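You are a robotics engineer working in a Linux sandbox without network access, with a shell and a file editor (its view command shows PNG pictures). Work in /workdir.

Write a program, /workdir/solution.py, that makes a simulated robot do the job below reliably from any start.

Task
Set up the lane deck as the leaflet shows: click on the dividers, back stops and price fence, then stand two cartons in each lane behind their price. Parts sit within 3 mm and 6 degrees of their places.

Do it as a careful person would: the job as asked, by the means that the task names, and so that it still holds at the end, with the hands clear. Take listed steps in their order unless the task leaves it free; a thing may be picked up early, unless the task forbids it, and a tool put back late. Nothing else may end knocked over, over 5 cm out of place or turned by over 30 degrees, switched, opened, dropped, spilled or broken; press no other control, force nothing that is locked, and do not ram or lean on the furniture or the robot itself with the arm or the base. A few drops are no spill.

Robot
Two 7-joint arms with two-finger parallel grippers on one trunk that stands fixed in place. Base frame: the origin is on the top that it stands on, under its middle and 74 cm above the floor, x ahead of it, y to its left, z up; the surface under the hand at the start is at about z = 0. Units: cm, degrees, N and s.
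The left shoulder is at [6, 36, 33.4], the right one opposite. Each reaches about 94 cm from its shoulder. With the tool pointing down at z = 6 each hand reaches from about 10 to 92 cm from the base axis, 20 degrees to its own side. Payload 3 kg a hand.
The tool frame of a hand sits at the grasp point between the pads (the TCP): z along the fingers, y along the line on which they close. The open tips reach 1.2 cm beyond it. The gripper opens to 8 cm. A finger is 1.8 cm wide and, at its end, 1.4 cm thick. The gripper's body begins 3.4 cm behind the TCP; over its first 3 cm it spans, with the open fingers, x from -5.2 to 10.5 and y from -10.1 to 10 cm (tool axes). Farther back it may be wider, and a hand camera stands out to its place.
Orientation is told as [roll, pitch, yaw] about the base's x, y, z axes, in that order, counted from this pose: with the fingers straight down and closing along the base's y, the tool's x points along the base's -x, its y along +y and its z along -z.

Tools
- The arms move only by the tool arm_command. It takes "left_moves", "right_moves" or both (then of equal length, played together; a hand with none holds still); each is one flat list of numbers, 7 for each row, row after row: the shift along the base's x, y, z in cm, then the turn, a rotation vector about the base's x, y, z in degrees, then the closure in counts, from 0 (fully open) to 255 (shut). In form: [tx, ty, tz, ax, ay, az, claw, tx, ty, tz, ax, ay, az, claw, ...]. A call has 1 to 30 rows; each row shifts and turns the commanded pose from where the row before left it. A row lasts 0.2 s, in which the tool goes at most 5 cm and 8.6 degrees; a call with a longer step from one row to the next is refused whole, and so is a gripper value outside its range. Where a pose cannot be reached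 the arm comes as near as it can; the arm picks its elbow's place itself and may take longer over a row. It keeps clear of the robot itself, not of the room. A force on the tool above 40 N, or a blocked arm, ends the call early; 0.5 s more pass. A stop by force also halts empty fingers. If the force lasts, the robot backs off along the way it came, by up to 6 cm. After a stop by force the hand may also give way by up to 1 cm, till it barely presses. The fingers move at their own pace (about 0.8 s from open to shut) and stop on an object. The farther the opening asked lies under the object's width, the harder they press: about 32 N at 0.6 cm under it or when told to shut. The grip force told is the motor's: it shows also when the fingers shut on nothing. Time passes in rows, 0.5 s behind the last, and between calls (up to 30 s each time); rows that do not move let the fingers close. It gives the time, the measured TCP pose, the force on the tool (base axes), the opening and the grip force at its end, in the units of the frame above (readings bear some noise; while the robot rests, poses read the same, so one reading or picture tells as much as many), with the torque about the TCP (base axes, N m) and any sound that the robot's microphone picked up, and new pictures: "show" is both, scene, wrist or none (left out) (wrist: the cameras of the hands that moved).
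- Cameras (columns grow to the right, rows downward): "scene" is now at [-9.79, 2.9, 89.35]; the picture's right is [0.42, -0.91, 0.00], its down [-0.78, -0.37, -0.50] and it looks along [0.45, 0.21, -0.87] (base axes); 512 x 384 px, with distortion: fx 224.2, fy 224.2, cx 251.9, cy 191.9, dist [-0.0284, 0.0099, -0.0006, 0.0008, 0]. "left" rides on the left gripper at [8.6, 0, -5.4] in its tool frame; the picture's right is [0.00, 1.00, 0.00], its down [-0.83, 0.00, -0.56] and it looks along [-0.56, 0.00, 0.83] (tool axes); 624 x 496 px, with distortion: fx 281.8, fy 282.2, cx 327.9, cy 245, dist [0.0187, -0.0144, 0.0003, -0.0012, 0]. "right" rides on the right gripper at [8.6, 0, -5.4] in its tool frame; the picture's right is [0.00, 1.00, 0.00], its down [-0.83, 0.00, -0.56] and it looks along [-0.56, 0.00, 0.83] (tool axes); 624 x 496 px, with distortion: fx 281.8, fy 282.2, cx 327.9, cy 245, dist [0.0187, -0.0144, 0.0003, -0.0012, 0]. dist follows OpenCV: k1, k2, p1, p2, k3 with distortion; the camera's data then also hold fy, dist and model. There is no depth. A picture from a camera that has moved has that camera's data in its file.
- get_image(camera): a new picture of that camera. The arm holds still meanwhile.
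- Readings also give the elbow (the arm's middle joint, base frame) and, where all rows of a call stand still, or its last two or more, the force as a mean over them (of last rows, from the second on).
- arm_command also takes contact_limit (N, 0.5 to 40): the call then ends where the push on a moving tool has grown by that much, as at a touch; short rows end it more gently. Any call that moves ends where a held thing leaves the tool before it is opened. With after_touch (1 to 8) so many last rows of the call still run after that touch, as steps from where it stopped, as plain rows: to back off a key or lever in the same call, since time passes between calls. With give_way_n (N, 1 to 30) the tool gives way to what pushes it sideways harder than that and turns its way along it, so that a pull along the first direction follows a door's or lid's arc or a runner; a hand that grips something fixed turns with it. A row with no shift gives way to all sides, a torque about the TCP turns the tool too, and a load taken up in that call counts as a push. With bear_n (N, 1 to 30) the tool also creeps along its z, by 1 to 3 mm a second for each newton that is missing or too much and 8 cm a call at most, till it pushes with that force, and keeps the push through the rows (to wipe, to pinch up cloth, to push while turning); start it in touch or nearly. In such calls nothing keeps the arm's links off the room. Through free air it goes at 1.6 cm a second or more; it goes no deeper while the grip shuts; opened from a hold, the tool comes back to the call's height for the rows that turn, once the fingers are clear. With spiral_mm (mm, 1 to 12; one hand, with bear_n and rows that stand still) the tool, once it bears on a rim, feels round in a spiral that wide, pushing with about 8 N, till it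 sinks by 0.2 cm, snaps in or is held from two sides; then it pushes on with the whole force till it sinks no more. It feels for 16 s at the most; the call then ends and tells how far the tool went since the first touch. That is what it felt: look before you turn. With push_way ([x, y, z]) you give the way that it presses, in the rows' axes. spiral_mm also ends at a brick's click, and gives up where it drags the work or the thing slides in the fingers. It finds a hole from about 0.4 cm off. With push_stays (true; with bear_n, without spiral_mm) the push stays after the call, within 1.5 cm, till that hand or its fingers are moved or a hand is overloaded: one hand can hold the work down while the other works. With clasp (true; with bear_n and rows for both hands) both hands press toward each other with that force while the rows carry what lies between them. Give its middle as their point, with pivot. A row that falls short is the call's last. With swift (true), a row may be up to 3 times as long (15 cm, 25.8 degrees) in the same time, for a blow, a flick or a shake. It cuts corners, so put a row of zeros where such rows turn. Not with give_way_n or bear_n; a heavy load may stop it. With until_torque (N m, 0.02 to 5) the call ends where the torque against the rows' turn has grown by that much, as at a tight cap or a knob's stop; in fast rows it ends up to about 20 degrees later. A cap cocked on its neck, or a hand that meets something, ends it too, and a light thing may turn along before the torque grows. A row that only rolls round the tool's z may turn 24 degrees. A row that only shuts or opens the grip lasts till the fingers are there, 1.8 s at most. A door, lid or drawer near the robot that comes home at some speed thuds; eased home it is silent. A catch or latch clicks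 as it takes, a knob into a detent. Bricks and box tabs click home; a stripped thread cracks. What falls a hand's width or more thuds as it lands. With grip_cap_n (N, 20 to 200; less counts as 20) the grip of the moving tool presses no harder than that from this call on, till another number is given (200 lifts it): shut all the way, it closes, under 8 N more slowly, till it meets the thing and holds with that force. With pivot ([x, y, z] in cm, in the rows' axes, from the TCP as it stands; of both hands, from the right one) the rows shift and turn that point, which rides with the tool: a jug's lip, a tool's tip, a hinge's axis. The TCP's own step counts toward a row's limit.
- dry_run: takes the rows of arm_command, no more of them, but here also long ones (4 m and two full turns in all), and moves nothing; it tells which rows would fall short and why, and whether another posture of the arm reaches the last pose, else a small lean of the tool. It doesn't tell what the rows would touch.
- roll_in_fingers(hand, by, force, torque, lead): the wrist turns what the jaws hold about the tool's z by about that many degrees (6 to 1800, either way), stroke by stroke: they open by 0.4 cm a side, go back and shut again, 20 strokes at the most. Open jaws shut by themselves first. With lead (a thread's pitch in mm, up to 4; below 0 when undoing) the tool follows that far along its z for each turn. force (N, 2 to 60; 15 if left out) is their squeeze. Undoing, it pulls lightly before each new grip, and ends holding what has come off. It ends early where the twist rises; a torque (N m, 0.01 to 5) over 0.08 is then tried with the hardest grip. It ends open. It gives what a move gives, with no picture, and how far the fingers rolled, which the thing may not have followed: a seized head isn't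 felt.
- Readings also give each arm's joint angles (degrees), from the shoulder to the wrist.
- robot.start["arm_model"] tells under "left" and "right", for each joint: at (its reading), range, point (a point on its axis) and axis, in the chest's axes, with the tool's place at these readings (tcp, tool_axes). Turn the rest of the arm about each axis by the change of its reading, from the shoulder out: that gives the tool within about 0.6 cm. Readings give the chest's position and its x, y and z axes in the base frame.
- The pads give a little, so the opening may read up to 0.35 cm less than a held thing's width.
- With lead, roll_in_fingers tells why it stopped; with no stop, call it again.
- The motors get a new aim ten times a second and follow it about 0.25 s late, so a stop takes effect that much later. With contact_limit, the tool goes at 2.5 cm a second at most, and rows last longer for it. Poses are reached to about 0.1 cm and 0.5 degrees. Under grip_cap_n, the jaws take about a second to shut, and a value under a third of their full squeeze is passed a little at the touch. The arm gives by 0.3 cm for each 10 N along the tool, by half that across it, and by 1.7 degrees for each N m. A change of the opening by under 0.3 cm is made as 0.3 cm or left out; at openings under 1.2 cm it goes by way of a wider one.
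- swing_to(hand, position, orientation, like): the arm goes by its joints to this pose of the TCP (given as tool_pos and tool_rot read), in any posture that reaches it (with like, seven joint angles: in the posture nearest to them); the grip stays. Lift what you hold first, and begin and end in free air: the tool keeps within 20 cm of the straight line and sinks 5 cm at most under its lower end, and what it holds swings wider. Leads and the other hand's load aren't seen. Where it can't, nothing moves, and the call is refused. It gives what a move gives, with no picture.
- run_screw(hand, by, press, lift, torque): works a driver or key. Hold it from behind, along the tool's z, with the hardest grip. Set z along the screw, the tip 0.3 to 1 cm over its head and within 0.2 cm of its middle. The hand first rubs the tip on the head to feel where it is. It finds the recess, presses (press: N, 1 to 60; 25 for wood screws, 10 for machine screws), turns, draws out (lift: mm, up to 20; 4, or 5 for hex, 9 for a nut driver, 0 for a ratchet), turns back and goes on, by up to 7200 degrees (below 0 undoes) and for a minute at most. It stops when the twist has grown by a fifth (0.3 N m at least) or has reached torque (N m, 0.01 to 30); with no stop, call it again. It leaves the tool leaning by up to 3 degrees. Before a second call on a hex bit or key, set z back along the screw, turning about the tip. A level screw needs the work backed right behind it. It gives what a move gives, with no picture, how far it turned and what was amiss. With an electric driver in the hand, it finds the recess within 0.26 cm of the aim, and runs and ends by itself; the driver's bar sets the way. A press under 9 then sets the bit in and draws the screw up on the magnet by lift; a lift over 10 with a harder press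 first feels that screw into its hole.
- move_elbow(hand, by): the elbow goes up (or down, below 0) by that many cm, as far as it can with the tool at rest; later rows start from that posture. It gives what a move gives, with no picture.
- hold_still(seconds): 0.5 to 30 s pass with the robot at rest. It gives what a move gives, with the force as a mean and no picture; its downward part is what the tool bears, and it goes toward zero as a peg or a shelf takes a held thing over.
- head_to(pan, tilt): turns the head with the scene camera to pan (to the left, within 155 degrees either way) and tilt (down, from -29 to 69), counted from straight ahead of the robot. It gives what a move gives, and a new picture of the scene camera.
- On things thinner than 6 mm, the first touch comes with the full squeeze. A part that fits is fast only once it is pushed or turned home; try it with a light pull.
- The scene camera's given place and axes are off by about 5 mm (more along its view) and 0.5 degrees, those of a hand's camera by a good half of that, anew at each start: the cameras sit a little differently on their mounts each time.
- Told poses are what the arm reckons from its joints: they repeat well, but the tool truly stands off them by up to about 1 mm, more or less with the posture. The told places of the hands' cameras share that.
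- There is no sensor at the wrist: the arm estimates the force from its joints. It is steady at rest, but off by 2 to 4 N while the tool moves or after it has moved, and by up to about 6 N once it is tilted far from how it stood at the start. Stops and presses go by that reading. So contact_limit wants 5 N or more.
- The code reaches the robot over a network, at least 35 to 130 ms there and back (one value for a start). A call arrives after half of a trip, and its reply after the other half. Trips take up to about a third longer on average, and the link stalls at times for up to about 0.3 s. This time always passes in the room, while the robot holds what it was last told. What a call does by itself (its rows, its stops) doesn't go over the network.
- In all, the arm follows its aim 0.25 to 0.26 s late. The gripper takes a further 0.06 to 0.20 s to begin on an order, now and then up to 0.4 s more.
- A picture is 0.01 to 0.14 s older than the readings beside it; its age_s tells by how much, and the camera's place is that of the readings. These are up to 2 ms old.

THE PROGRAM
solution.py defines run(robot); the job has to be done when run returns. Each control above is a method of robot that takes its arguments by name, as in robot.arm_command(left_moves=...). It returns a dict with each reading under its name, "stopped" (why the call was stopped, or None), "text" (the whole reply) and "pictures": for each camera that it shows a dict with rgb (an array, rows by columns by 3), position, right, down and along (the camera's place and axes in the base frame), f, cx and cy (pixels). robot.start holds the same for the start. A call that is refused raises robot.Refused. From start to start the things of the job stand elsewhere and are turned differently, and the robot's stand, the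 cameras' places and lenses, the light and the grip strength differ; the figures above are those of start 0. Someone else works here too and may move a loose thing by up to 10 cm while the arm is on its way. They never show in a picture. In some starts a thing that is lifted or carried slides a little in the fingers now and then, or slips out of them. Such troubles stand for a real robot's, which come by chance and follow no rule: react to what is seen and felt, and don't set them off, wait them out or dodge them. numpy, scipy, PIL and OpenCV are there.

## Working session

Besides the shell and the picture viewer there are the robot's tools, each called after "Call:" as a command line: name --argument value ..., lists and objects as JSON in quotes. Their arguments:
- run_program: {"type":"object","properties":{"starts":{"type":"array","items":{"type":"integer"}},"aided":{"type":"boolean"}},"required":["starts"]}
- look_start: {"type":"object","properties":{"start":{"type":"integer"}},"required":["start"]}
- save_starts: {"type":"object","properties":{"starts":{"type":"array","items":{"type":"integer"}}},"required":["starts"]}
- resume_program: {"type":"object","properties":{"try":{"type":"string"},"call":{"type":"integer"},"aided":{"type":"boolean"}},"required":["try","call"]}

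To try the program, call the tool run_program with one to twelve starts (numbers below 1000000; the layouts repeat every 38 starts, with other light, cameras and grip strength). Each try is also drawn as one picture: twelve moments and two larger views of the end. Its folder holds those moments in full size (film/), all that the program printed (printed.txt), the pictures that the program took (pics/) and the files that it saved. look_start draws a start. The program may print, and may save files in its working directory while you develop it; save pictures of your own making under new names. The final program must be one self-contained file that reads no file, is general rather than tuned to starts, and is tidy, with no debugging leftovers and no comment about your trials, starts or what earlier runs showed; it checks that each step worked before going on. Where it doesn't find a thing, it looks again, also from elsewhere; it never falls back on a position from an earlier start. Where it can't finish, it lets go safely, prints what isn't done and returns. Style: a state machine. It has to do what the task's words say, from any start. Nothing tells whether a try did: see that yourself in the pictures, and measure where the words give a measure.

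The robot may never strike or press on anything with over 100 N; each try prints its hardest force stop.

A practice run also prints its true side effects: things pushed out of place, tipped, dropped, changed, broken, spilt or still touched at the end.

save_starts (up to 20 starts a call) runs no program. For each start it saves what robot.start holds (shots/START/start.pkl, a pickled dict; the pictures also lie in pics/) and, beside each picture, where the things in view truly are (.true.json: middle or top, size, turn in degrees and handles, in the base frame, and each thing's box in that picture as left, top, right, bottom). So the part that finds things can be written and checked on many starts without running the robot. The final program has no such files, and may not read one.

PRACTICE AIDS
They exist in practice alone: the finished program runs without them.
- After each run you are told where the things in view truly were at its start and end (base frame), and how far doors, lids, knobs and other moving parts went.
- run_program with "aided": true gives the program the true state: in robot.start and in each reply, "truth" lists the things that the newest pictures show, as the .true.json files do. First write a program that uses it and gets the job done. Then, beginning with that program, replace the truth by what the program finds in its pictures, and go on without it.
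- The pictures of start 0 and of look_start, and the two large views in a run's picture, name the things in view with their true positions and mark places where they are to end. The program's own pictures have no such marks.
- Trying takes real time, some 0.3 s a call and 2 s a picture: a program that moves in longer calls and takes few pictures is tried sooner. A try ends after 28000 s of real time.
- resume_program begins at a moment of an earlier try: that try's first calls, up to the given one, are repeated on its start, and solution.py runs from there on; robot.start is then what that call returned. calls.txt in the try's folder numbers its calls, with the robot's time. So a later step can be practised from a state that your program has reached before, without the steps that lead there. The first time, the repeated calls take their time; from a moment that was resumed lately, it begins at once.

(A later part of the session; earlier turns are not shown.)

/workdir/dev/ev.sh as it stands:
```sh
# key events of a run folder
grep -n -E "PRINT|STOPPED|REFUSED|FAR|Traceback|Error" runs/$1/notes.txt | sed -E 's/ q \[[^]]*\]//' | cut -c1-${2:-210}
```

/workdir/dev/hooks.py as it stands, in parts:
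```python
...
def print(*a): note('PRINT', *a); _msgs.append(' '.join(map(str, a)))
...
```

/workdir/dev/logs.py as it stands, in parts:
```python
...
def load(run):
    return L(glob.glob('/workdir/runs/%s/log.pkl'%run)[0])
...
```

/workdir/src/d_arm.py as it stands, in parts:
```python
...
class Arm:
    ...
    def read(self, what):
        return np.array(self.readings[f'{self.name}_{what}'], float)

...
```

Call:
run_program --starts '[70,46,56,73,59,62]' --aided true

```text
start 70: the program ran to its end; ended at 717 s after 436 calls; force stops 0; side effects: none; picture: runs/033_start70/film.png
truly, at the start (base frame, cm): rose soap carton middle [42.2, -31.4, 4.3], turned -104.0 degrees; rose soap carton middle [42.0, -39.4, 4.3], turned -80.0 degrees; air freshener carton middle [19.7, -25.0, 3.9], turned -113.0 degrees; air freshener carton middle [25.9, -34.1, 3.9], turned -86.0 degrees; flush block carton middle [55.3, -28.3, 3.5], turned 4.0 degrees; flush block carton middle [49.9, -39.5, 3.5], turned 75.0 degrees; moth ball carton middle [32.0, -29.9, 3.7], turned -109.0 degrees; moth ball carton middle [34.7, -40.2, 3.7], turned -55.0 degrees; lane divider middle [37.0, 38.4, 2.0], turned -69.0 degrees; lane divider middle [31.8, 31.7, 2.0], turned -101.0 degrees; lane divider middle [33.1, 26.0, 2.0], turned -85.0 degrees; lane divider middle [31.8, 22.4, 2.0], turned -90.0 degrees; lane divider middle [42.8, 17.6, 2.0], turned -86.0 degrees; back stop middle [43.1, 31.5, 2.8], turned -80.0 degrees; back stop middle [45.3, 25.2, 2.8], turned -91.0 degrees; back stop middle [55.6, 29.7, 2.8], turned -81.0 degrees
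truly, at the end (base frame, cm): rose soap carton middle [31.3, 7.6, 5.7], turned -90.0 degrees; rose soap carton middle [28.2, 7.5, 5.7], turned -90.0 degrees; air freshener carton middle [31.9, -0.2, 5.3], turned -90.0 degrees; air freshener carton middle [28.4, -0.1, 5.3], turned -90.0 degrees; flush block carton middle [28.5, -7.9, 4.9], turned 90.0 degrees; flush block carton middle [32.5, -7.9, 4.9], turned 90.0 degrees; moth ball carton middle [28.2, -15.6, 5.1], turned -90.0 degrees; moth ball carton middle [31.7, -15.6, 5.1], turned -90.0 degrees; lane divider middle [33.4, 11.4, 3.4], turned -90.0 degrees; lane divider middle [33.4, -11.7, 3.4], turned -90.0 degrees; lane divider middle [33.4, 3.7, 3.4], turned -90.0 degrees; lane divider middle [33.4, -4.0, 3.4], turned -90.0 degrees; lane divider middle [33.4, -19.4, 3.4], turned -90.0 degrees; back stop middle [35.9, -7.9, 4.2], turned -90.0 degrees; back stop middle [34.7, -15.6, 4.2], turned -90.0 degrees; back stop middle [35.1, -0.2, 4.2], turned -90.0 degrees
the lane deck is set up cpu 131

start 46: the program ran to its end; ended at 924 s after 600 calls; force stops 0; side effects: none; picture: runs/033_start46/film.png
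truly, at the start (base frame, cm): rose soap carton middle [44.7, 4.6, 4.3], turned -93.0 degrees; rose soap carton middle [43.6, -4.4, 4.3], turned -97.0 degrees; air freshener carton middle [21.7, 6.1, 3.9], turned -85.0 degrees; air freshener carton middle [24.7, -7.0, 3.9], turned -73.0 degrees; flush block carton middle [51.1, 7.4, 3.5], turned -103.0 degrees; flush block carton middle [54.3, -7.2, 3.5], turned -93.0 degrees; moth ball carton middle [35.3, 6.2, 3.7], turned -85.0 degrees; moth ball carton middle [32.4, -1.6, 3.7], turned -73.0 degrees; lane divider middle [27.2, 69.9, 2.0], turned -73.0 degrees; lane divider middle [32.0, 63.3, 2.0], turned -83.0 degrees; lane divider middle [31.5, 57.1, 2.0], turned -92.0 degrees; lane divider middle [27.5, 53.7, 2.0], turned -89.0 degrees; back stop middle [42.8, 69.7, 2.8], turned -70.0 degrees; back stop middle [56.0, 46.6, 2.8], turned -81.0 degrees; back stop middle [53.3, 70.5, 2.8], turned -91.0 degrees; back stop middle [62.9, 48.6, 2.8], turned -84.0 degrees
truly, at the end (base frame, cm): rose soap carton middle [31.4, 42.6, 5.7], turned -90.0 degrees; rose soap carton middle [28.3, 42.6, 5.7], turned -90.0 degrees; air freshener carton middle [31.9, 34.9, 5.3], turned -90.0 degrees; air freshener carton middle [28.4, 34.9, 5.3], turned -90.0 degrees; flush block carton middle [32.5, 27.2, 4.9], turned -90.0 degrees; flush block carton middle [28.6, 27.2, 4.9], turned -90.0 degrees; moth ball carton middle [31.7, 19.5, 5.1], turned -90.0 degrees; moth ball carton middle [28.2, 19.6, 5.1], turned -91.0 degrees; lane divider middle [33.4, 46.4, 3.4], turned -90.0 degrees; lane divider middle [33.4, 23.3, 3.4], turned -90.0 degrees; lane divider middle [33.4, 15.6, 3.4], turned -90.0 degrees; lane divider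 middle [33.4, 31.0, 3.4], turned -90.0 degrees; lane divider middle [33.4, 38.7, 3.4], turned -90.0 degrees; back stop middle [35.9, 27.2, 4.2], turned -89.0 degrees; back stop middle [34.7, 19.5, 4.2], turned -90.0 degrees; back stop middle [35.1, 34.9, 4.2], turned -89.0 degrees
price fence: its way is barred | the lane deck is set up cpu 214

start 56: the program ran to its end; ended at 769 s after 482 calls; force stops 0; side effects: none; picture: runs/033_start56/film.png
truly, at the start (base frame, cm): rose soap carton middle [36.1, -8.1, 4.3], turned -153.0 degrees; rose soap carton middle [34.7, -15.1, 4.3], turned -94.0 degrees; air freshener carton middle [16.5, -8.5, 3.9], turned -49.0 degrees; air freshener carton middle [9.3, -19.8, 3.9], turned -96.0 degrees; flush block carton middle [43.6, -8.3, 3.5], turned -95.0 degrees; flush block carton middle [44.1, -19.8, 3.5], turned -99.0 degrees; moth ball carton middle [26.8, -7.6, 3.7], turned -91.0 degrees; moth ball carton middle [27.5, -19.1, 3.7], turned -87.0 degrees; lane divider middle [27.4, 56.2, 2.0], turned -85.0 degrees; lane divider middle [24.4, 52.0, 2.0], turned -86.0 degrees; lane divider middle [25.0, 46.1, 2.0], turned -88.0 degrees; lane divider middle [28.6, 42.2, 2.0], turned -87.0 degrees; lane divider middle [26.3, 38.1, 2.0], turned -87.0 degrees; back stop middle [38.4, 55.9, 2.8], turned -74.0 degrees; back stop middle [38.1, 42.8, 2.8], turned -83.0 degrees; back stop middle [49.1, 53.2, 2.8], turned -101.0 degrees
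truly, at the end (base frame, cm): rose soap carton middle [26.3, 27.6, 5.7], turned -90.0 degrees; rose soap carton middle [23.2, 27.6, 5.7], turned -89.0 degrees; air freshener carton middle [26.9, 19.8, 5.3], turned -90.0 degrees; air freshener carton middle [23.4, 19.9, 5.3], turned -90.0 degrees; flush block carton middle [27.4, 12.1, 4.9], turned -90.0 degrees; flush block carton middle [23.6, 12.1, 4.9], turned -90.0 degrees; moth ball carton middle [26.5, 4.4, 5.1], turned -90.0 degrees; moth ball carton middle [23.3, 4.4, 5.1], turned -90.0 degrees; lane divider middle [28.4, 0.6, 3.4], turned -90.0 degrees; lane divider middle [28.4, 8.3, 3.4], turned -90.0 degrees; lane divider middle [28.4, 31.4, 3.4], turned -90.0 degrees; lane divider middle [28.4, 16.0, 3.4], turned -90.0 degrees; lane divider middle [28.4, 23.7, 3.4], turned -90.0 degrees; back stop middle [30.1, 19.9, 4.2], turned -89.0 degrees; back stop middle [30.9, 12.2, 4.2], turned -89.0 degrees; back stop middle [29.7, 4.5, 4.2], turned -90.0 degrees
the lane deck is set up cpu 130

start 73: the program ran to its end; ended at 762 s after 450 calls; force stops 0; side effects: none; picture: runs/033_start73/film.png
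truly, at the start (base frame, cm): rose soap carton middle [41.5, -4.5, 4.3], turned -108.0 degrees; rose soap carton middle [42.9, -15.2, 4.3], turned -101.0 degrees; air freshener carton middle [18.3, -4.0, 3.9], turned -70.0 degrees; air freshener carton middle [25.4, -5.3, 3.9], turned -79.0 degrees; flush block carton middle [51.4, -0.8, 3.5], turned -104.0 degrees; flush block carton middle [53.6, -13.1, 3.5], turned -110.0 degrees; moth ball carton middle [31.8, -6.8, 3.7], turned -89.0 degrees; moth ball carton middle [33.0, -18.4, 3.7], turned -118.0 degrees; lane divider middle [18.2, 61.2, 2.0], turned -52.0 degrees; lane divider middle [31.3, 58.6, 2.0], turned -115.0 degrees; lane divider middle [22.7, 51.6, 2.0], turned -85.0 degrees; lane divider middle [29.4, 47.5, 2.0], turned -92.0 degrees; lane divider middle [27.6, 43.4, 2.0], turned -98.0 degrees; back stop middle [45.6, 59.3, 2.8], turned -107.0 degrees; back stop middle [38.5, 44.2, 2.8], turned -88.0 degrees; back stop middle [57.7, 44.7, 2.8], turned -89.0 degrees
truly, at the end (base frame, cm): rose soap carton middle [31.3, 32.6, 5.7], turned -90.0 degrees; rose soap carton middle [28.3, 32.6, 5.7], turned -90.0 degrees; air freshener carton middle [28.5, 24.8, 5.3], turned -90.0 degrees; air freshener carton middle [31.9, 24.9, 5.3], turned -90.0 degrees; flush block carton middle [32.6, 17.2, 4.9], turned -90.0 degrees; flush block carton middle [28.5, 17.2, 4.9], turned -90.0 degrees; moth ball carton middle [31.5, 9.5, 5.1], turned -90.0 degrees; moth ball carton middle [28.3, 9.4, 5.1], turned -90.0 degrees; lane divider middle [33.4, 13.3, 3.4], turned -90.0 degrees; lane divider middle [33.4, 5.6, 3.4], turned -90.0 degrees; lane divider middle [33.4, 36.4, 3.4], turned -90.0 degrees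; lane divider middle [33.4, 21.0, 3.4], turned -90.0 degrees; lane divider middle [33.4, 28.7, 3.4], turned -90.0 degrees; back stop middle [34.3, 32.6, 4.2], turned -90.0 degrees; back stop middle [35.9, 17.2, 4.2], turned -90.0 degrees; back stop middle [34.7, 9.5, 4.2], turned -90.0 degrees
air freshener carton: it is not where it was seen | the lane deck is set up cpu 130

start 59: the program ran to its end; ended at 1000 s after 592 calls; force stops 0; side effects: none; picture: runs/033_start59/film.png
truly, at the start (base frame, cm): rose soap carton middle [39.0, -14.4, 4.3], turned -103.0 degrees; rose soap carton middle [38.3, -27.4, 4.3], turned -101.0 degrees; air freshener carton middle [10.6, -6.8, 3.9], turned -90.0 degrees; air freshener carton middle [15.2, -22.8, 3.9], turned -115.0 degrees; flush block carton middle [47.7, -19.2, 3.5], turned -105.0 degrees; flush block carton middle [56.3, -16.7, 3.5], turned -122.0 degrees; moth ball carton middle [29.7, -21.7, 3.7], turned -102.0 degrees; moth ball carton middle [29.6, -33.2, 3.7], turned -124.0 degrees; lane divider middle [25.2, 46.9, 2.0], turned -77.0 degrees; lane divider middle [24.2, 41.2, 2.0], turned -97.0 degrees; lane divider middle [26.5, 37.1, 2.0], turned -88.0 degrees; lane divider middle [27.0, 31.4, 2.0], turned -90.0 degrees; lane divider middle [26.5, 27.7, 2.0], turned -92.0 degrees; back stop middle [36.6, 44.1, 2.8], turned -70.0 degrees; back stop middle [37.5, 35.7, 2.8], turned -70.0 degrees; back stop middle [43.2, 39.9, 2.8], turned -84.0 degrees
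truly, at the end (base frame, cm): rose soap carton middle [26.4, 17.7, 5.7], turned -90.0 degrees; rose soap carton middle [23.3, 17.6, 5.7], turned -90.0 degrees; air freshener carton middle [26.9, 9.9, 5.3], turned -90.0 degrees; air freshener carton middle [23.5, 9.9, 5.3], turned 89.0 degrees; flush block carton middle [27.5, 2.2, 4.9], turned -89.0 degrees; flush block carton middle [23.7, 2.3, 4.9], turned 90.0 degrees; moth ball carton middle [26.5, -5.6, 5.1], turned -90.0 degrees; moth ball carton middle [23.3, -5.6, 5.1], turned -90.0 degrees; lane divider middle [28.4, -9.4, 3.4], turned 90.0 degrees; lane divider middle [28.4, 21.4, 3.4], turned -90.0 degrees; lane divider middle [28.4, 6.0, 3.4], turned -90.0 degrees; lane divider middle [28.4, 13.7, 3.4], turned 90.0 degrees; lane divider middle [28.4, -1.7, 3.4], turned -90.0 degrees; back stop middle [30.1, 9.9, 4.2], turned -90.0 degrees; back stop middle [29.7, -5.5, 4.2], turned -90.0 degrees; back stop middle [30.9, 2.2, 4.2], turned -90.0 degrees
divider: it slipped from the fingers | divider: it slipped from the fingers | the lane deck is set up cpu 188

start 62: the program ran to its end; ended at 1000 s after 594 calls; force stops 0; side effects: none; picture: runs/033_start62/film.png
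truly, at the start (base frame, cm): rose soap carton middle [36.5, -29.3, 4.3], turned -77.0 degrees; rose soap carton middle [39.2, -41.4, 4.3], turned -90.0 degrees; air freshener carton middle [23.5, -31.4, 3.9], turned -123.0 degrees; air freshener carton middle [20.8, -41.9, 3.9], turned -98.0 degrees; flush block carton middle [43.3, -31.8, 3.5], turned -90.0 degrees; flush block carton middle [51.6, -40.4, 3.5], turned -99.0 degrees; moth ball carton middle [29.4, -28.6, 3.7], turned -90.0 degrees; moth ball carton middle [30.2, -40.7, 3.7], turned -23.0 degrees; lane divider middle [25.3, 37.5, 2.0], turned -74.0 degrees; lane divider middle [27.6, 31.4, 2.0], turned -83.0 degrees; lane divider middle [21.6, 26.3, 2.0], turned -85.0 degrees; lane divider middle [26.2, 22.0, 2.0], turned -87.0 degrees; lane divider middle [14.8, 17.6, 2.0], turned -95.0 degrees; back stop middle [35.7, 36.7, 2.8], turned -90.0 degrees; back stop middle [38.1, 23.1, 2.8], turned -93.0 degrees; back stop middle [47.6, 32.3, 2.8], turned -112.0 degrees
truly, at the end (base frame, cm): rose soap carton middle [26.4, 7.5, 5.7], turned -90.0 degrees; rose soap carton middle [23.2, 7.5, 5.7], turned -90.0 degrees; air freshener carton middle [26.9, -0.3, 5.3], turned -90.0 degrees; air freshener carton middle [23.2, -0.2, 5.3], turned 90.0 degrees; flush block carton middle [27.6, -7.8, 4.9], turned -90.0 degrees; flush block carton middle [23.6, -7.8, 4.9], turned -90.0 degrees; moth ball carton middle [26.5, -15.6, 5.1], turned -90.0 degrees; moth ball carton middle [23.4, -15.6, 5.1], turned -90.0 degrees; lane divider middle [28.4, 11.4, 3.4], turned -90.0 degrees; lane divider middle [28.4, -19.4, 3.4], turned -90.0 degrees; lane divider middle [28.4, 3.7, 3.4], turned -90.0 degrees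; lane divider middle [28.4, -11.7, 3.4], turned -90.0 degrees; lane divider middle [28.4, -4.0, 3.4], turned -90.0 degrees; back stop middle [29.3, 7.6, 4.2], turned -90.0 degrees; back stop middle [30.1, -0.1, 4.2], turned -90.0 degrees; price fence middle [20.8, -4.0, 3.1], turned -90.0 degrees
divider: the hand did not get there | divider: it has swung in the fingers | divider: it slipped from the fingers | back stop: it slipped from the fingers | the lane deck is set up cpu 182
```

```bash
cd /workdir && sh dev/ev.sh 033_start46 300 | grep -v "TRUTH\|changed by as much" | head; sh dev/ev.sh 033_start62 300 | grep -v "TRUTH\|changed by as much" | head -20; grep -n -B14 -A12 "its way is barred" runs/033_start46/notes.txt | grep -v agree | cut -c1-240;  grep -n -B9 -A1 "did not get there" runs/033_start62/notes.txt | grep -v agree | cut -c1-340
```

```text
531:PRINT price fence: its way is barred
882:PRINT the lane deck is set up
82:  #86 arm_c left rows=3 t=151.2 [28.37, -19.36, 5.38] [0.5, -30.1, 179.5] F [1.6, 0.5, 0.9] w 0.22 e 51.73 HEARD snap STOPPED stopped in row 3 (left hand): it sank and bears again, or is held from two sides; the commanded pose is now the measured one
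198:PRINT divider: the hand did not get there
248:PRINT divider: it has swung in the fingers
253:  #191 arm_c left rows=12 t=329.7 [31.77, 27.47, 7.54] [-0.4, -34.4, -135.0] F [-0.4, -0.9, -0.8] w 0.0 e 64.49 STOPPED stopped in row 12 (left hand): the held thing left the tool; the commanded pose is now the measured one
258:PRINT divider: it slipped from the fingers
421:  #284 arm_c right rows=22 t=486.9 [29.63, 1.3, 12.0] [0.0, -14.9, 89.5] F [0.1, 0.2, -0.1] w 0.0 e 64.1 STOPPED stopped in row 20 (right hand): the held thing left the tool; the commanded pose is now the measured one
426:PRINT back stop: it slipped from the fingers
941:PRINT the lane deck is set up
517-  #400 move_ right rows=0 t=573.1 [44.47, 31.02, 18.98] [0.2, -5.0, 0.0] F [1.1, -0.9, 0.0] w 8.0 e 46.52 q [-99, -54, 148, 65, 24, 65, 51]
518-  #401 picture 48 right
519-  #403 arm_c right rows=14 t=577.0 [47.71, 27.57, 7.91] [0.2, -0.1, 89.8] F [0.7, 0.1, -0.1] w 1.98 e 41.21 q [-100, -64, 142, 66, 39, 62, -50]
520-  #404 move_ right rows=0 t=578.4 [47.79, 27.48, 7.81] [0.1, -0.1, 89.7] F [0.3, -0.5, -0.1] w 1.98 e 43.2 q [-112, -58, 163, 67, 18, 56, -41]
521-  #405 picture 49 right
523-  #406 arm_c right rows=3 t=580.0 [47.84, 27.53, 5.87] [0.2, -0.1, 89.7] F [0.4, 0.0, 0.0] w 1.98 e 41.79 q [-111, -61, 161, 66, 21, 56, -42]
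524-  #407 arm_c right rows=6 t=581.9 [47.85, 27.54, 2.86] [0.2, -0.1, 89.8] F [0.6, 0.2, 0.2] w 1.98 e 38.81 q [-105, -68, 150, 64, 34, 57, -47]
525-STATE grip 
526-  #408 arm_c right rows=1 t=582.9 [47.84, 27.53, 2.85] [0.2, -0.1, 89.7] F [0.9, 0.6, -0.4] w 0.25 e 38.91 q [-105, -68, 150, 64, 34, 57, -47]
527-STATE carry 
528-  #409 arm_c right rows=17 t=586.6 [33.13, 27.41, 11.76] [0.2, 0.0, 89.7] F [1.3, -1.3, -1.3] w 0.25 e 51.9 q [-96, -42, 159, 93, 18, 49, -34]
529-    TEXT right hand out of reach, approached as far as the arm can: row 12 (row 12: the arm would meet the other arm; short by 1.1 cm and 0.0 degrees) | right joints allow a turn about the tool's z of: [0.0, -170.0]
530-  #410 arm_c right rows=3 t=588.4 [33.08, 27.37, 14.82] [0.2, 0.0, 89.8] F [1.9, -1.2, -1.4] w 0.25 e 53.31 q [-96, -38, 160, 93, 16, 51, -32]
531:PRINT price fence: its way is barred
532-STATE reroute 13
533-  PLAN Move right price fence [33.72 31.01 13.66] -> None [45.38 37.05  0.  ] grip [-0.62 -3.64  2.85] 0.3 z [-0.  0. -1.] cost 6.2 cpu 0.2
534-STATE carry 
535-  #412 arm_c right rows=8 t=591.0 [44.75, 33.42, 4.61] [0.5, -0.2, 90.3] F [1.1, 0.5, 0.2] w 0.25 e 33.21 q [-104, -79, 141, 41, 42, 69, -41]
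536-STATE aim 
537-  #413 picture 50 right
538-  AIM price fence slide [ 0.   -0.05  0.   -0.02  0.    0.12] deck [0. 0. 0. 0. 0. 0.]
539-STATE stand 
540-  #414 arm_c right rows=1 t=592.7 [44.77, 33.4, 4.62] [0.4, -0.2, 90.3] F [1.2, 0.4, -0.1] w 0.25 e 33.21 q [-104, -79, 141, 41, 42, 69, -41]
541-  #415 arm_c right rows=2 t=593.7 [44.76, 33.39, 3.96] [0.5, -0.2, 90.3] F [-0.4, -0.7, -0.4] w 0.25 e 32.81 q [-104, -80, 141, 41, 42, 69, -41]
542-  #416 arm_c right rows=4 t=595.2 [44.73, 33.43, 2.88] [0.4, -0.1, 90.2] F [-0.1, 0.2, 1.8] w 0.25 e 31.72 q [-105, -82, 141, 38, 42, 69, -40]
543-STATE release 
189-  #152 dry_run right hand would fall short: row 7, 8, 9, 10 (row 7: the arm would meet the other arm; short by 3.8 cm and 4.0 degrees; another posture of the arm reaches the last pose)
190-  PLAN Move right divider [25.25 37.42  2.  ] -> divider 1 [28.3  11.36  1.4 ] grip [0.  0.  3.1] 0.3 z [ 0.  0. -1.] cost 10.4 cpu 2.1
191-STATE approach 
192-  #154 dry_run right hand would fall short: row 10 (row 10: the arm would meet the other arm; short by 3.8 cm and 4.0 degrees; no clear posture reaches the last pose from here; it does with the tool turned by [14.0, 4.0, 0.0] degrees about the base axes)
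193-  #155 dry_run right hand would fall short: row 9 (row 9: the arm would meet the other arm; short by 2.8 cm and 3.0 degrees; no clear posture reaches the last pose from here; it does with the tool turned by [14.0, 4.0, 0.0] degrees about the base axes)
194-  #157 arm_c right rows=26 t=277.8 [47.98, -28.09, 43.47] [0.0, 0.2, 0.2] F [-1.5, 1.3, -0.2] w 7.99 e 63.5 q [-38, -32, 39, 127, 20, 80, -7]
195-  #158 move_ right rows=0 t=279.3 [48.08, -28.1, 43.46] [0.0, 0.2, 0.3] F [-0.6, 0.2, 0.1] w 7.99 e 65.19 q [-14, -26, 20, 128, 9, 77, 2]
196-  #159 dry_run right hand would fall short: row 26 (row 26: the arm would meet the other arm; short by 2.9 cm and 7.0 degrees; no clear posture reaches the last pose from here; it does with the tool turned by [14.0, 4.0, 0.0] degrees about the base axes)
197-  #160 dry_run right hand would fall short: row 26 (row 26: the arm would meet the other arm; short by 2.9 cm and 7.0 degrees; no clear posture reaches the last pose from here; it does with the tool turned by [14.0, 4.0, 0.0] degrees about the base axes)
198:PRINT divider: the hand did not get there
199-STATE search_near 
```

```bash
cd /workdir && cat > tmp/q46.py <<'EOF'
import glob,pickle,numpy as np,os,re,ast,collections
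n=0;fb=0;P=[]
for d in sorted(glob.glob('runs/0[23]*/states.pkl')):
    S=pickle.load(open(d,'rb'))
    if not S: continue
    s=S[0]; f=[f for nme,f,_ in s['things'] if nme=='leaflet']
    if not f: continue
    l=np.linalg.inv(s['deck'])@f[0]; n+=1; fb+=np.allclose(l[:3,3],(20,0,0)) and abs(l[1,0])<1e-9; P.append([*l[:2,3],np.degrees(np.arctan2(l[1,0],l[0,0]))])
print(n,fb,np.min(P,0),np.max(P,0))
src=''.join(open('src/%s.py'%x).read() for x in 'a_geometry b_deck c_shapes c_sight d_arm e_plan f_job'.split())
words=collections.Counter(re.findall(r'[A-Za-z_]\w*',src))
t=ast.parse(src); names=set()
for x in ast.walk(t):
    if isinstance(x,(ast.FunctionDef,ast.ClassDef)): names.add(x.name)
    if isinstance(x,ast.Name) and isinstance(x.ctx,ast.Store): names.add(x.id)
    if isinstance(x,ast.Attribute) and isinstance(x.ctx,ast.Store): names.add(x.attr)
    if isinstance(x,ast.arg): names.add(x.arg)
print([k for k in names if words[k]==1])
L=[len(l) for l in src.split('\n')]; print({k:sum(l>k for l in L) for k in (100,110,120,130,140)})
EOF
python3 -m tmp.q46; python3 -m black --version; python3 -m yapf --version; python3 -m autopep8 --version; python3 -m pyflakes --version; python3 --version; awk 'length>120 {print FILENAME":"FNR": "$0}' src/*.py | wc -l
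```

```text
52 0 [ 20.5 -11.5  -7. ] [25.  11.5  6. ]
['on_level']
{100: 309, 110: 183, 120: 82, 130: 29, 140: 3}
Python 3.13.15
82
python3.13: No module named black
python3.13: No module named yapf
python3.13: No module named autopep8
python3.13: No module named pyflakes
```

```bash
cd /workdir && awk 'length>120 {print substr(FILENAME,5,1) FNR": "$0}' src/*.py
```

```text
b99:         outside = (np.abs(moved(spin(z=-yaw), patch)) - np.diag(DECK_BOX)[:3]).max(-1, where=[True, True, False], initial=-9)
b113:     pixels = view.project(moved(deck, grid(np.arange(-16, 16, cell), np.arange(-24, 24, cell), [DECK_TOP + 0.3])[:, :, 0]))
b137:         if min(left, top) < 0 or right > view.size[0] or bottom > view.size[1] or not view.free[top:bottom, left:right].all():
b145:             peak = [(a - c) / (a - 2 * b + c) / 2 for a, b, c in (match[row, column - 1:column + 2], match[row - 1:row + 2, column])]
c161:         return any((other.kind.shape.depth(moved(inverse(other.frame), inner)) > 0.25 * (other.kind is DECK)).mean() > share
c162:                    for other in others if np.linalg.norm(self.middle - other.middle) < self.kind.shape.radius + other.kind.shape.radius)
c187:     normals *= np.where(((view.project(points + 0.05 * (first + second)) - pixels) * normals).sum(1) < 0, -1, 1)[:, None]
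c188:     outline = np.isinf(thing.kind.shape.hit(thing.frame, view.eye, view.rays(pixels + 1.2 * normals))) & ~facing[keep].all(1)
c260:         colour = classes[np.arange(len(classes)), kind.paint[seen]] + classes[:, PALE] * (0.6 if kind.colour != PALE and kind.colour != DARK else 0)
c285:     worth = [sample(view.free, view.project(corners)).mean() ** 2 / np.linalg.norm(view.eye - thing.middle) for view in views]
c306:     fits = [refine(Thing(thing.kind, thing.frame @ shift(ahead)), views, others, stages=COARSE[1:] + FINE) for ahead in (0, 0.45, -0.45)]
c326:     """For each cell over a piece of the table, the colours that the views give it: new ones, and those of what is behind."""
c347:         return (np.einsum('...c,c', self.new, colours, dtype=np.float32) - 2 * against) / (self.new.sum(-1, np.float32) + against + 128)
c365:         cells = np.round((self.probes @ frames[..., :3, :3].swapaxes(-1, -2) + frames[..., None, :3, 3]) / self.volume.CELL)
c422:             if not any(guess.is_at(frame, 1.5, 25) for other in guesses for frame in (other.frame, upended(other).frame)) \
c428:         """The guess fitted to the views, and its score; pale and dark parts need edges, as the room has their colours too."""
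c444:             thing.frame = right_way_up(thing, self.views, self.known + [other for other in found if other is not thing]).frame
c486:         patches = grid((-0.8, 0, 0.8), [side * (CARTON_WIDTH / 2 + 0.01)], np.array((0.3, 0.5, 1.5, 1.7)) * thing.kind.shape.middle[2])
c490:             chroma = np.linalg.norm(sample(view.tones, view.project(points))[:, 1:] - (0.08, 0), axis=1).reshape(3, 2, 2).mean((0, 2))
c535:     """The held thing where the views show it, or None: it may have sunk between the pads, and swung if it hangs to a side."""
d60:             turn = turn @ (np.eye(3) + np.sin(angles[:, index]) * cross + (1 - np.cos(angles[:, index])) * (cross @ cross))
d179:         return Thing(Kind('hand', Shape(*(moved(part, CUBE) for part in hand_boxes(self.opening))), PALE, [], False, 1), self.tool)
d216:                 self.aim = pose((self.tool if distance > 0.07 else self.aim)[:3, 3], (self.tool if angle > 0.55 else self.aim)[:3, :3])
e37:     return [Grip(grip.tool, width, grip.cost + (math.acos(min(1, -grip.tool[2, 2])) / math.radians(30)) ** 2, grip.tool[2, :3], openings)
e44:     DIVIDER: top_grips(DIVIDER, Y, 0.3, [(x, 0, z, abs(x) / 2 + z - 3.1) for x in ALONG_DIVIDER for z in (3.1, 3.6, 4.1)], 45),
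e47:     FENCE: top_grips(FENCE, X, 0.3, [(-0.65, y, z, z - 2.9 + abs(y) / 4) for y in ALONG_FENCE for z in (2.9, 3.4, 3.9)], 30)}
e49:     DIVIDER: grips(DIVIDER, Y, 0.3, [(x, 0, z, abs(x) / 8 + z / 2 - 1.3) for x in (*ALONG_DIVIDER, -5.5, 5.5) for z in (2.6, 3.6)])
e51:     + [grip for side in (1, -1) for grip in grips(DIVIDER, Z, FOOT, [(x, 1.5 * side, FOOT / 2, 1) for x in (*ALONG_DIVIDER, -5.2, 5.2)],
e54:     + grips(STOP, Y, 4.2, [(0.4, 0, 0.4, 0), (1.0, 0, 0.4, 0.4), (-0.7, 0, 0.6, 0.2), (-1.4, 0, 0.6, 0.5), (-1.1, 0, 3, 1), (-1.1, 0, 5, 1)])
e60:     + grips(FENCE, spin(y=27)[2, :3], 3.75, [(-0.95, y, 1.21, abs(y) / 4 + 2) for y in ALONG_FENCE], [0], spin(y=27)[0, :3])}
e64:     TOP_GRIPS[carton] = (top_grips(carton, Y, CARTON_WIDTH, [(0, 0, height - down, 1.3 - down) for down in (1.3, 0.7, 0.2, -0.1)], 45)
e68:         grips(carton, Y, CARTON_WIDTH, [(x * depth, 0, z, abs(x)) for x in (0, -0.25, 0.25, -0.5, 0.5) for z in (0.9, height / 2, height - 0.9)])
e69:         + grips(carton, X, depth, [(0, y, z, abs(y) / 6) for y in (0, -1.7, 1.7) for z in (0.9, height / 2, height - 0.9)]))
e173:         self.clutter = [deck @ box(-25, 39, -55, 50, 0, 9), deck @ box(22, 39, -35, 35, 0, 27), deck @ box(-30, 39, -130, -55, 0, 20)]
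e176:         return [other for other in (*self.things, *self.fixtures, *self.trunk, Thing(DECK, self.deck)) if other not in without]
e200:                 costs[left] += (6 - clearance(np.concatenate([links, poses[:, None] @ hands[left]], 1), cramping, far=6)) / 3
e210:             return np.minimum(clearance(bodies, boxes[~tall], margin + 0.1), clearance(bodies, boxes[tall], margin + 0.1) + slack)
e236:         gaps = clearance([raised(move.goal, height) @ move.thing.kind.shape.boxes for height in heights], self.obstacles(move.thing))
e253:             costs = cost + goal_costs + self.reach_costs(arm, goals @ grip.tool, [grip] * len(goals), self.obstacles(thing), False)
e254:             found += [Move(arm, thing, grip, goal, place, cost) for goal, cost in zip(goals, costs) if np.isfinite(cost)]
e260:             arm, thing, [(cost, grip) for cost, grip in self.takes(arm, thing, options) if grip.stands], goals, goal_costs)]
e263:         """The moves that bring the standing thing to the place, the cheapest first; what clicks is held over its studs."""
e265:         costs = np.array([apart(thing.frame, goal)[1] / 120 for goal in goals]) + apart(thing.frame, place.frame)[0] / 15
e269:                 takes = [(cost + grip.cost, grip) for cost, grip in takes if (np.abs(grip.tool[:2, 3]) < (2.1, 3.7)).all()]
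e283:         for last in itertools.islice(filter(can_end, self.placings(thing, place, True)[:40]), 12) if len(frames) else ():
e284:             taking = self.reach_costs(last.arm, frames @ last.grip.tool, [last.grip] * len(frames), self.obstacles(thing))
e312:         tips = [pose(rotation=Rotation.align_vectors([-Z], [unit(between + bias * top.tool[:3, 2])])[0].as_matrix()) for bias in (0, 1)]
e315:         frames = np.array([shift(*point) @ turn for point in grid((26, 36, 44), (-12, 0, 12), (14, 20)).reshape(-1, 3) for turn in turns])
e316:         costs = cost + frames[:, 2, 3] / 6 + self.reach_costs(giver, frames @ grip.tool, [grip] * len(frames), obstacles, False)
e322:         links = [arm.chain.link_boxes(arm.chain.solve(frames @ one.tool)[0]) for arm, one in ((giver, grip), (giver.partner, top))]
e324:         return [Handover(giver, thing, grip, frames[at], None, costs[at]) for at in np.argsort(costs)[:3] if np.isfinite(costs[at])]
e329:         moves = [Move(arm, thing, grip, thing.frame, None, cost / 2) for cost, grip in self.takes(arm, thing, TOP_GRIPS[thing.kind])]
e341:         spots = np.array([(x, y, yaw) for x in (-14, -6, 2, 9, 12, 15) for y in range(-42, 43, 6) for yaw in range(-180, 180, 45)])
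e343:         gaps = clearance(frames[:, None] @ thing.kind.shape.boxes, [*self.obstacles(thing)[1:], *self.trunk_boxes], far=6)
e357:             ways = [(0, aside, 1.55 + lean / 100, lean, 0) for lean in (0, 3, 6, 10, 14, 18) for aside in (0, -1.5, 1.5, -3, 3)]
e367:                 gaps = [clearance(lane[:, None] @ fingers.hand_before, frame @ thing.kind.shape.boxes, 1) for lane in lanes]
e373:             for distance in np.arange(1.5, 12, 0.5 if thing.kind is FENCE else 1.5) if np.isfinite(start_costs).any() else ():
e379:                 afterwards = min([HOPELESS, *(cost for arm in self.arms for cost, _ in self.suppose(thing, goal, self.takes, arm, thing))])
e381:                     costs = costs + self.reach_costs(arm, ends, [fingers] * len(lanes), obstacles) + afterwards + distance / 10
e382:                     found += [Push(arm, thing, fingers, start, end, goal, cost + abs(moved(inverse(course), end[:3, 3])[1]) / 5)
e383:                               for start, end, cost in zip(starts, ends, costs) if np.isfinite(cost) and apart(start, end)[0] > 1]
e401:             yield from cheapest_first([move for arm in self.arms for move in self.handovers(arm, thing, self.takes(arm, thing))])[:12]
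e406:         moves = cheapest_first([move for arm in self.arms for move in self.endings(arm, thing, self.takes(arm, thing), *spots)])
e409:             if len(tried) < 8 and not any(np.less(apart(move.goal, goal), (15, 30)).all() for goal in [thing.frame, *tried]):
e412:                     yield from [other for other in moves if other.goal is move.goal or np.allclose(other.goal, move.goal)][:3]
e423:         on_deck = [thing for thing in loose if clearance([thing.boxes], [self.deck @ DECK_BOX @ np.diag((1, 1, 12, 1))])[0] < 0]
e424:         intruders = [thing for thing in on_deck if clearance([thing.boxes], place.frame @ place.kind.shape.boxes)[0] < 0.1]
e445:         movable = loose + [thing for thing in self.things if thing.kind in CARTONS and thing.place and thing.place.rank > place.rank]
e462:             yield from cheapest_first(self.endings(arm, thing, takes, *self.spots(thing, pose(rotation=tip[:3, :3]), avoided)))[:10]
e473:         costs[clearance(tools[:, None] @ hand_boxes(FULL_OPENING), [*self.obstacles(), *self.trunk_boxes]) < 2.5] = np.inf
f29:                 state = self.setback(f'a call was refused: {refusal}', self.recover if self.setbacks < MOST_SETBACKS + 5 else None)
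f102:             if thing.place and score > 0.2 and seen.is_at(thing.place.frame, *(CLOSE_ENOUGH if thing.in_lane else (0.35, 5))):
f124:         return max(self.open_places(self.current_step()), key=lambda place: any(map(place.just_missed_by, self.room.things)))
f140:             arm.follow(line(arm.tool, high) + arm.chain.sweep(high, arm.rest, arm.joints, arm.chain.solve([arm.rest])[0][0]))
f192:         views = list(filter(None, [self.look(arm, min(x, 20), y, distance, pitch, yaw * arm.side) for distance, pitch, yaw in
f246:                 return self.setback(f'the {place.name} may stand a little off, and there is no room to grip it', self.choose)
f283:         return bool(self.way_to(arm, move.grip.backed(move.grasp), move.grip.before, [move.grasp] * 3 + onward + [ending] * 3))
f314:         arrived = arm.go(move.grip.backed(move.grasp, 3), 1.0, contact_limit=8) and arm.go(move.grasp, 0.5, contact_limit=8)
f375:         return room.route(arm, arm.tool, room.hover(move), move.body, room.obstacles(move.thing), 1.0, arm.joints, CARRYING_PACE)
f402:             move.target = deck_offset(view, fixed, [seen, *(other for other in others if other not in fixed)]) @ move.target
f486:             if arm.go(raised(target, height), 0.5, contact_limit=7) and arm.go(raised(target, 1.2), 0.5, contact_limit=7):
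f540:         print('not done: ' + ', '.join(left) if left else 'the lane deck is set up' if self.steps else 'nothing is done')
```

```bash
cd /workdir && ls && wc -l src/*.py && cat build.sh && cat dev/sub.py && cat dev/hooks.py
```

```text
__pycache__
bak
build.sh
dev
mk.sh
notes.txt
pics
runs
shots
solution.py
src
start0
tmp
    94 src/a_geometry.py
   175 src/b_deck.py
    79 src/c_shapes.py
   558 src/c_sight.py
   279 src/d_arm.py
   474 src/e_plan.py
   544 src/f_job.py
  2203 total
cd /workdir; cat src/a_geometry.py src/b_deck.py src/c_shapes.py src/c_sight.py src/d_arm.py src/e_plan.py src/f_job.py > solution.py
if [ "$1" != final ]; then cat dev/hooks.py >> solution.py; fi
python3 -m py_compile solution.py && wc -l solution.py
S='src/c_sight.py'; A='src/d_arm.py'; P='src/e_plan.py'; J='src/f_job.py'; H='dev/hooks.py'; B='src/b_deck.py'; C='src/c_shapes.py'
def sub(f,a,b,n=1):
    s=open(f).read(); assert s.count(a)>=1,(f,a); open(f,'w').write(s.replace(a,b) if n==0 else s.replace(a,b,n))
def between(f,a,b,new):
    s=open(f).read(); i=s.index(a); j=s.index(b,i+1) if b else len(s); open(f,'w').write(s[:i]+new+s[j:])


# ======== development hooks (never part of the final file)
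import pickle as _pk, builtins as _b, time as _t, traceback as _tb
np.set_printoptions(suppress=True, linewidth=250, precision=2)
_notes = open('notes.txt', 'w'); _msgs = []; _pics = []; _states = []
def note(*a): _b.print(*a, file=_notes, flush=True)
def print(*a): note('PRINT', *a); _msgs.append(' '.join(map(str, a)))
class _Spy:
    def __init__(s, r): s._r = r; s.start = r.start; s.Refused = r.Refused; s.n = 0; s.job = None
    def __getattr__(s, name):
        f = getattr(s._r, name)
        def call(**kw):
            s.n += 1
            if s.n > 1500 or _t.process_time() > 900: raise RuntimeError('dev cap')
            try: r = f(**kw)
            except s.Refused as e: note('  #%d %s REFUSED %s' % (s.n, name, e)); raise
            if name == 'dry_run':
                if 'every row is in reach' not in r['text']: note('  #%d dry_run %s' % (s.n, r['text'][:400].replace('\n', ' ')))
            elif name in ('get_image', 'head_to'):
                h = kw.get('camera', 'scene'); j = s.job; a = j.arms[h == 'right']; p = dict(r['pictures'][h])
                p['rgb'] = cv2.imencode('.png', p['rgb'])[1]
                _pics.append(dict(n=s.n, name=s.state if h != 'scene' else 'scene', arm=h, pic=p, tool=a.tool, opening=a.opening, truth=r.get('truth'), mount=a.mount, table=a.table,
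                                  deck=j.room and j.room.deck, things=j.room and [(t.kind.name, t.frame.copy(), t.place and t.place.name) for t in j.room.others()],
                                  move=j.move and (j.room.things.index(j.move.thing) if j.move.thing in j.room.things else -1, j.move.hold, j.move.goal, j.move.arm.name)))
                note('  #%d picture %d %s' % (s.n, len(_pics) - 1, h))
            else:
                h = kw.get('hand') or ('left' if 'left_moves' in kw else 'right')
                note('  #%d %s %s rows=%d t=%.1f' % (s.n, name[:5], h, len(kw.get(h + '_moves', [])) // 7, r['time']), r[h + '_tool_pos'], r[h + '_tool_rot'], 'F', r[h + '_ft_force'], 'w', r[h + '_gripper_width'],
                     'e', r[h + '_elbow'][2], 'q', np.round(r[h + '_joint angles']).astype(int).tolist(), *(['HEARD', r['heard']] if r.get('heard') else []), *(['STOPPED', r['stopped']] if r['stopped'] else []))
                if 'spiral_mm' in kw or r['stopped'] or 'out of reach' in r['text']: note('    TEXT', ' | '.join(l for l in r['text'].split('\n') if not l.startswith(('left_', 'right_', 'chest', 'head', 'time'))))
            m = s.job.move
            if m and r.get('truth') and s.state in ('carry', 'aim', 'click', 'stand', 'release', 'approach', 'grip') and name != 'dry_run':
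                tool = m.arm.tool
                fr = m.thing.frame if s.state in ('approach', 'grip', 'release') else tool @ inverse(m.hold); mid = moved(fr, m.thing.kind.shape.middle)
                c = [o for o in r['truth'] if m.thing.kind.name in o['name']]
                if c and name == 'get_image':
                    o = min(c, key=lambda o: np.linalg.norm(o['centre'] - mid)); d = (o['centre'] - mid) @ tool[:3, :3]
                    note('    TRUTH', s.state, m.thing.kind.name, 'off(tool)', d, 'tilt', o['tilt'], 'yaw', o['yaw'], 'mine %.1f' % wrap(np.degrees(np.arctan2(fr[1, 0], fr[0, 0])) - 90), 'FAR' if np.linalg.norm(d) > .3 or o['tilt'] > 1 else '')
            return r
        return call
def _wrap(name):
    f = getattr(Job, name)
    def g(self):
        self.robot.state = name; t = _t.process_time(); m = self.move; before = m and m.hold
        if name in ('choose', 'reroute'): _states.append(dict(name=name, n=self.robot.n, deck=self.room.deck, clutter=self.room.clutter, readings={k: v for k, v in self.readings.items() if k not in ('pictures', 'truth')}, things=[(t.kind.name, t.frame.copy(), t.place and t.place.name) for t in self.room.others()]))
        note('STATE', name, len(_states) - 1 if name in ('choose', 'reroute') else ''); out = f(self); m = self.move
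        if name in ('choose', 'reroute') and out in (self.approach, self.carry, self.nudge): note('  PLAN', type(m).__name__, m.arm.name, m.thing.kind.name, m.thing.middle, '->', m.place and m.place.name, m.goal[:3, 3], 'grip', m.grip.tool[:3, 3], m.grip.width, 'z', m.grip.tool[:3, 2], 'cost %.1f' % m.cost, 'cpu %.1f' % (_t.process_time() - t))
        if name == 'aim' and m.target is not None: note('  AIM', m.thing.kind.name, 'slide', step_between(inverse(before), inverse(m.hold)), 'deck', step_between(m.goal @ m.hold, m.target))
        return out
    setattr(Job, name, g)
for _n in ('clear_view locate_deck calibrate_cameras take_stock search_near search_table inspect choose approach push grip dropped carry aim click stand release take_over reroute put_down recover secure dead_end nudge').split():
    if hasattr(Job, _n): _wrap(_n)
_agreement = agreement
def agreement(thing, views, others):
    r = _agreement(thing, views, others); import sys
    who = sys._getframe(1).f_code.co_name
    if who in ('approach', 'aim', 'update'): note('   agree', who, thing.kind.name, thing.middle, '%.2f %.2f' % r, 'at place' if thing.place else '')
    return r
def run(robot):
    spy = _Spy(robot); job = Job(spy); spy.job = job; spy.state = ''
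    try: job.run()
    except Exception: note(_tb.format_exc()); _msgs.append('CRASH ' + _tb.format_exc()[-120:])
    finally:
        _pk.dump(_pics, open('log.pkl', 'wb')); _pk.dump(_states, open('states.pkl', 'wb'))
        _b.print(' | '.join(_msgs)[-400:], 'cpu %.0f' % _t.process_time())
```

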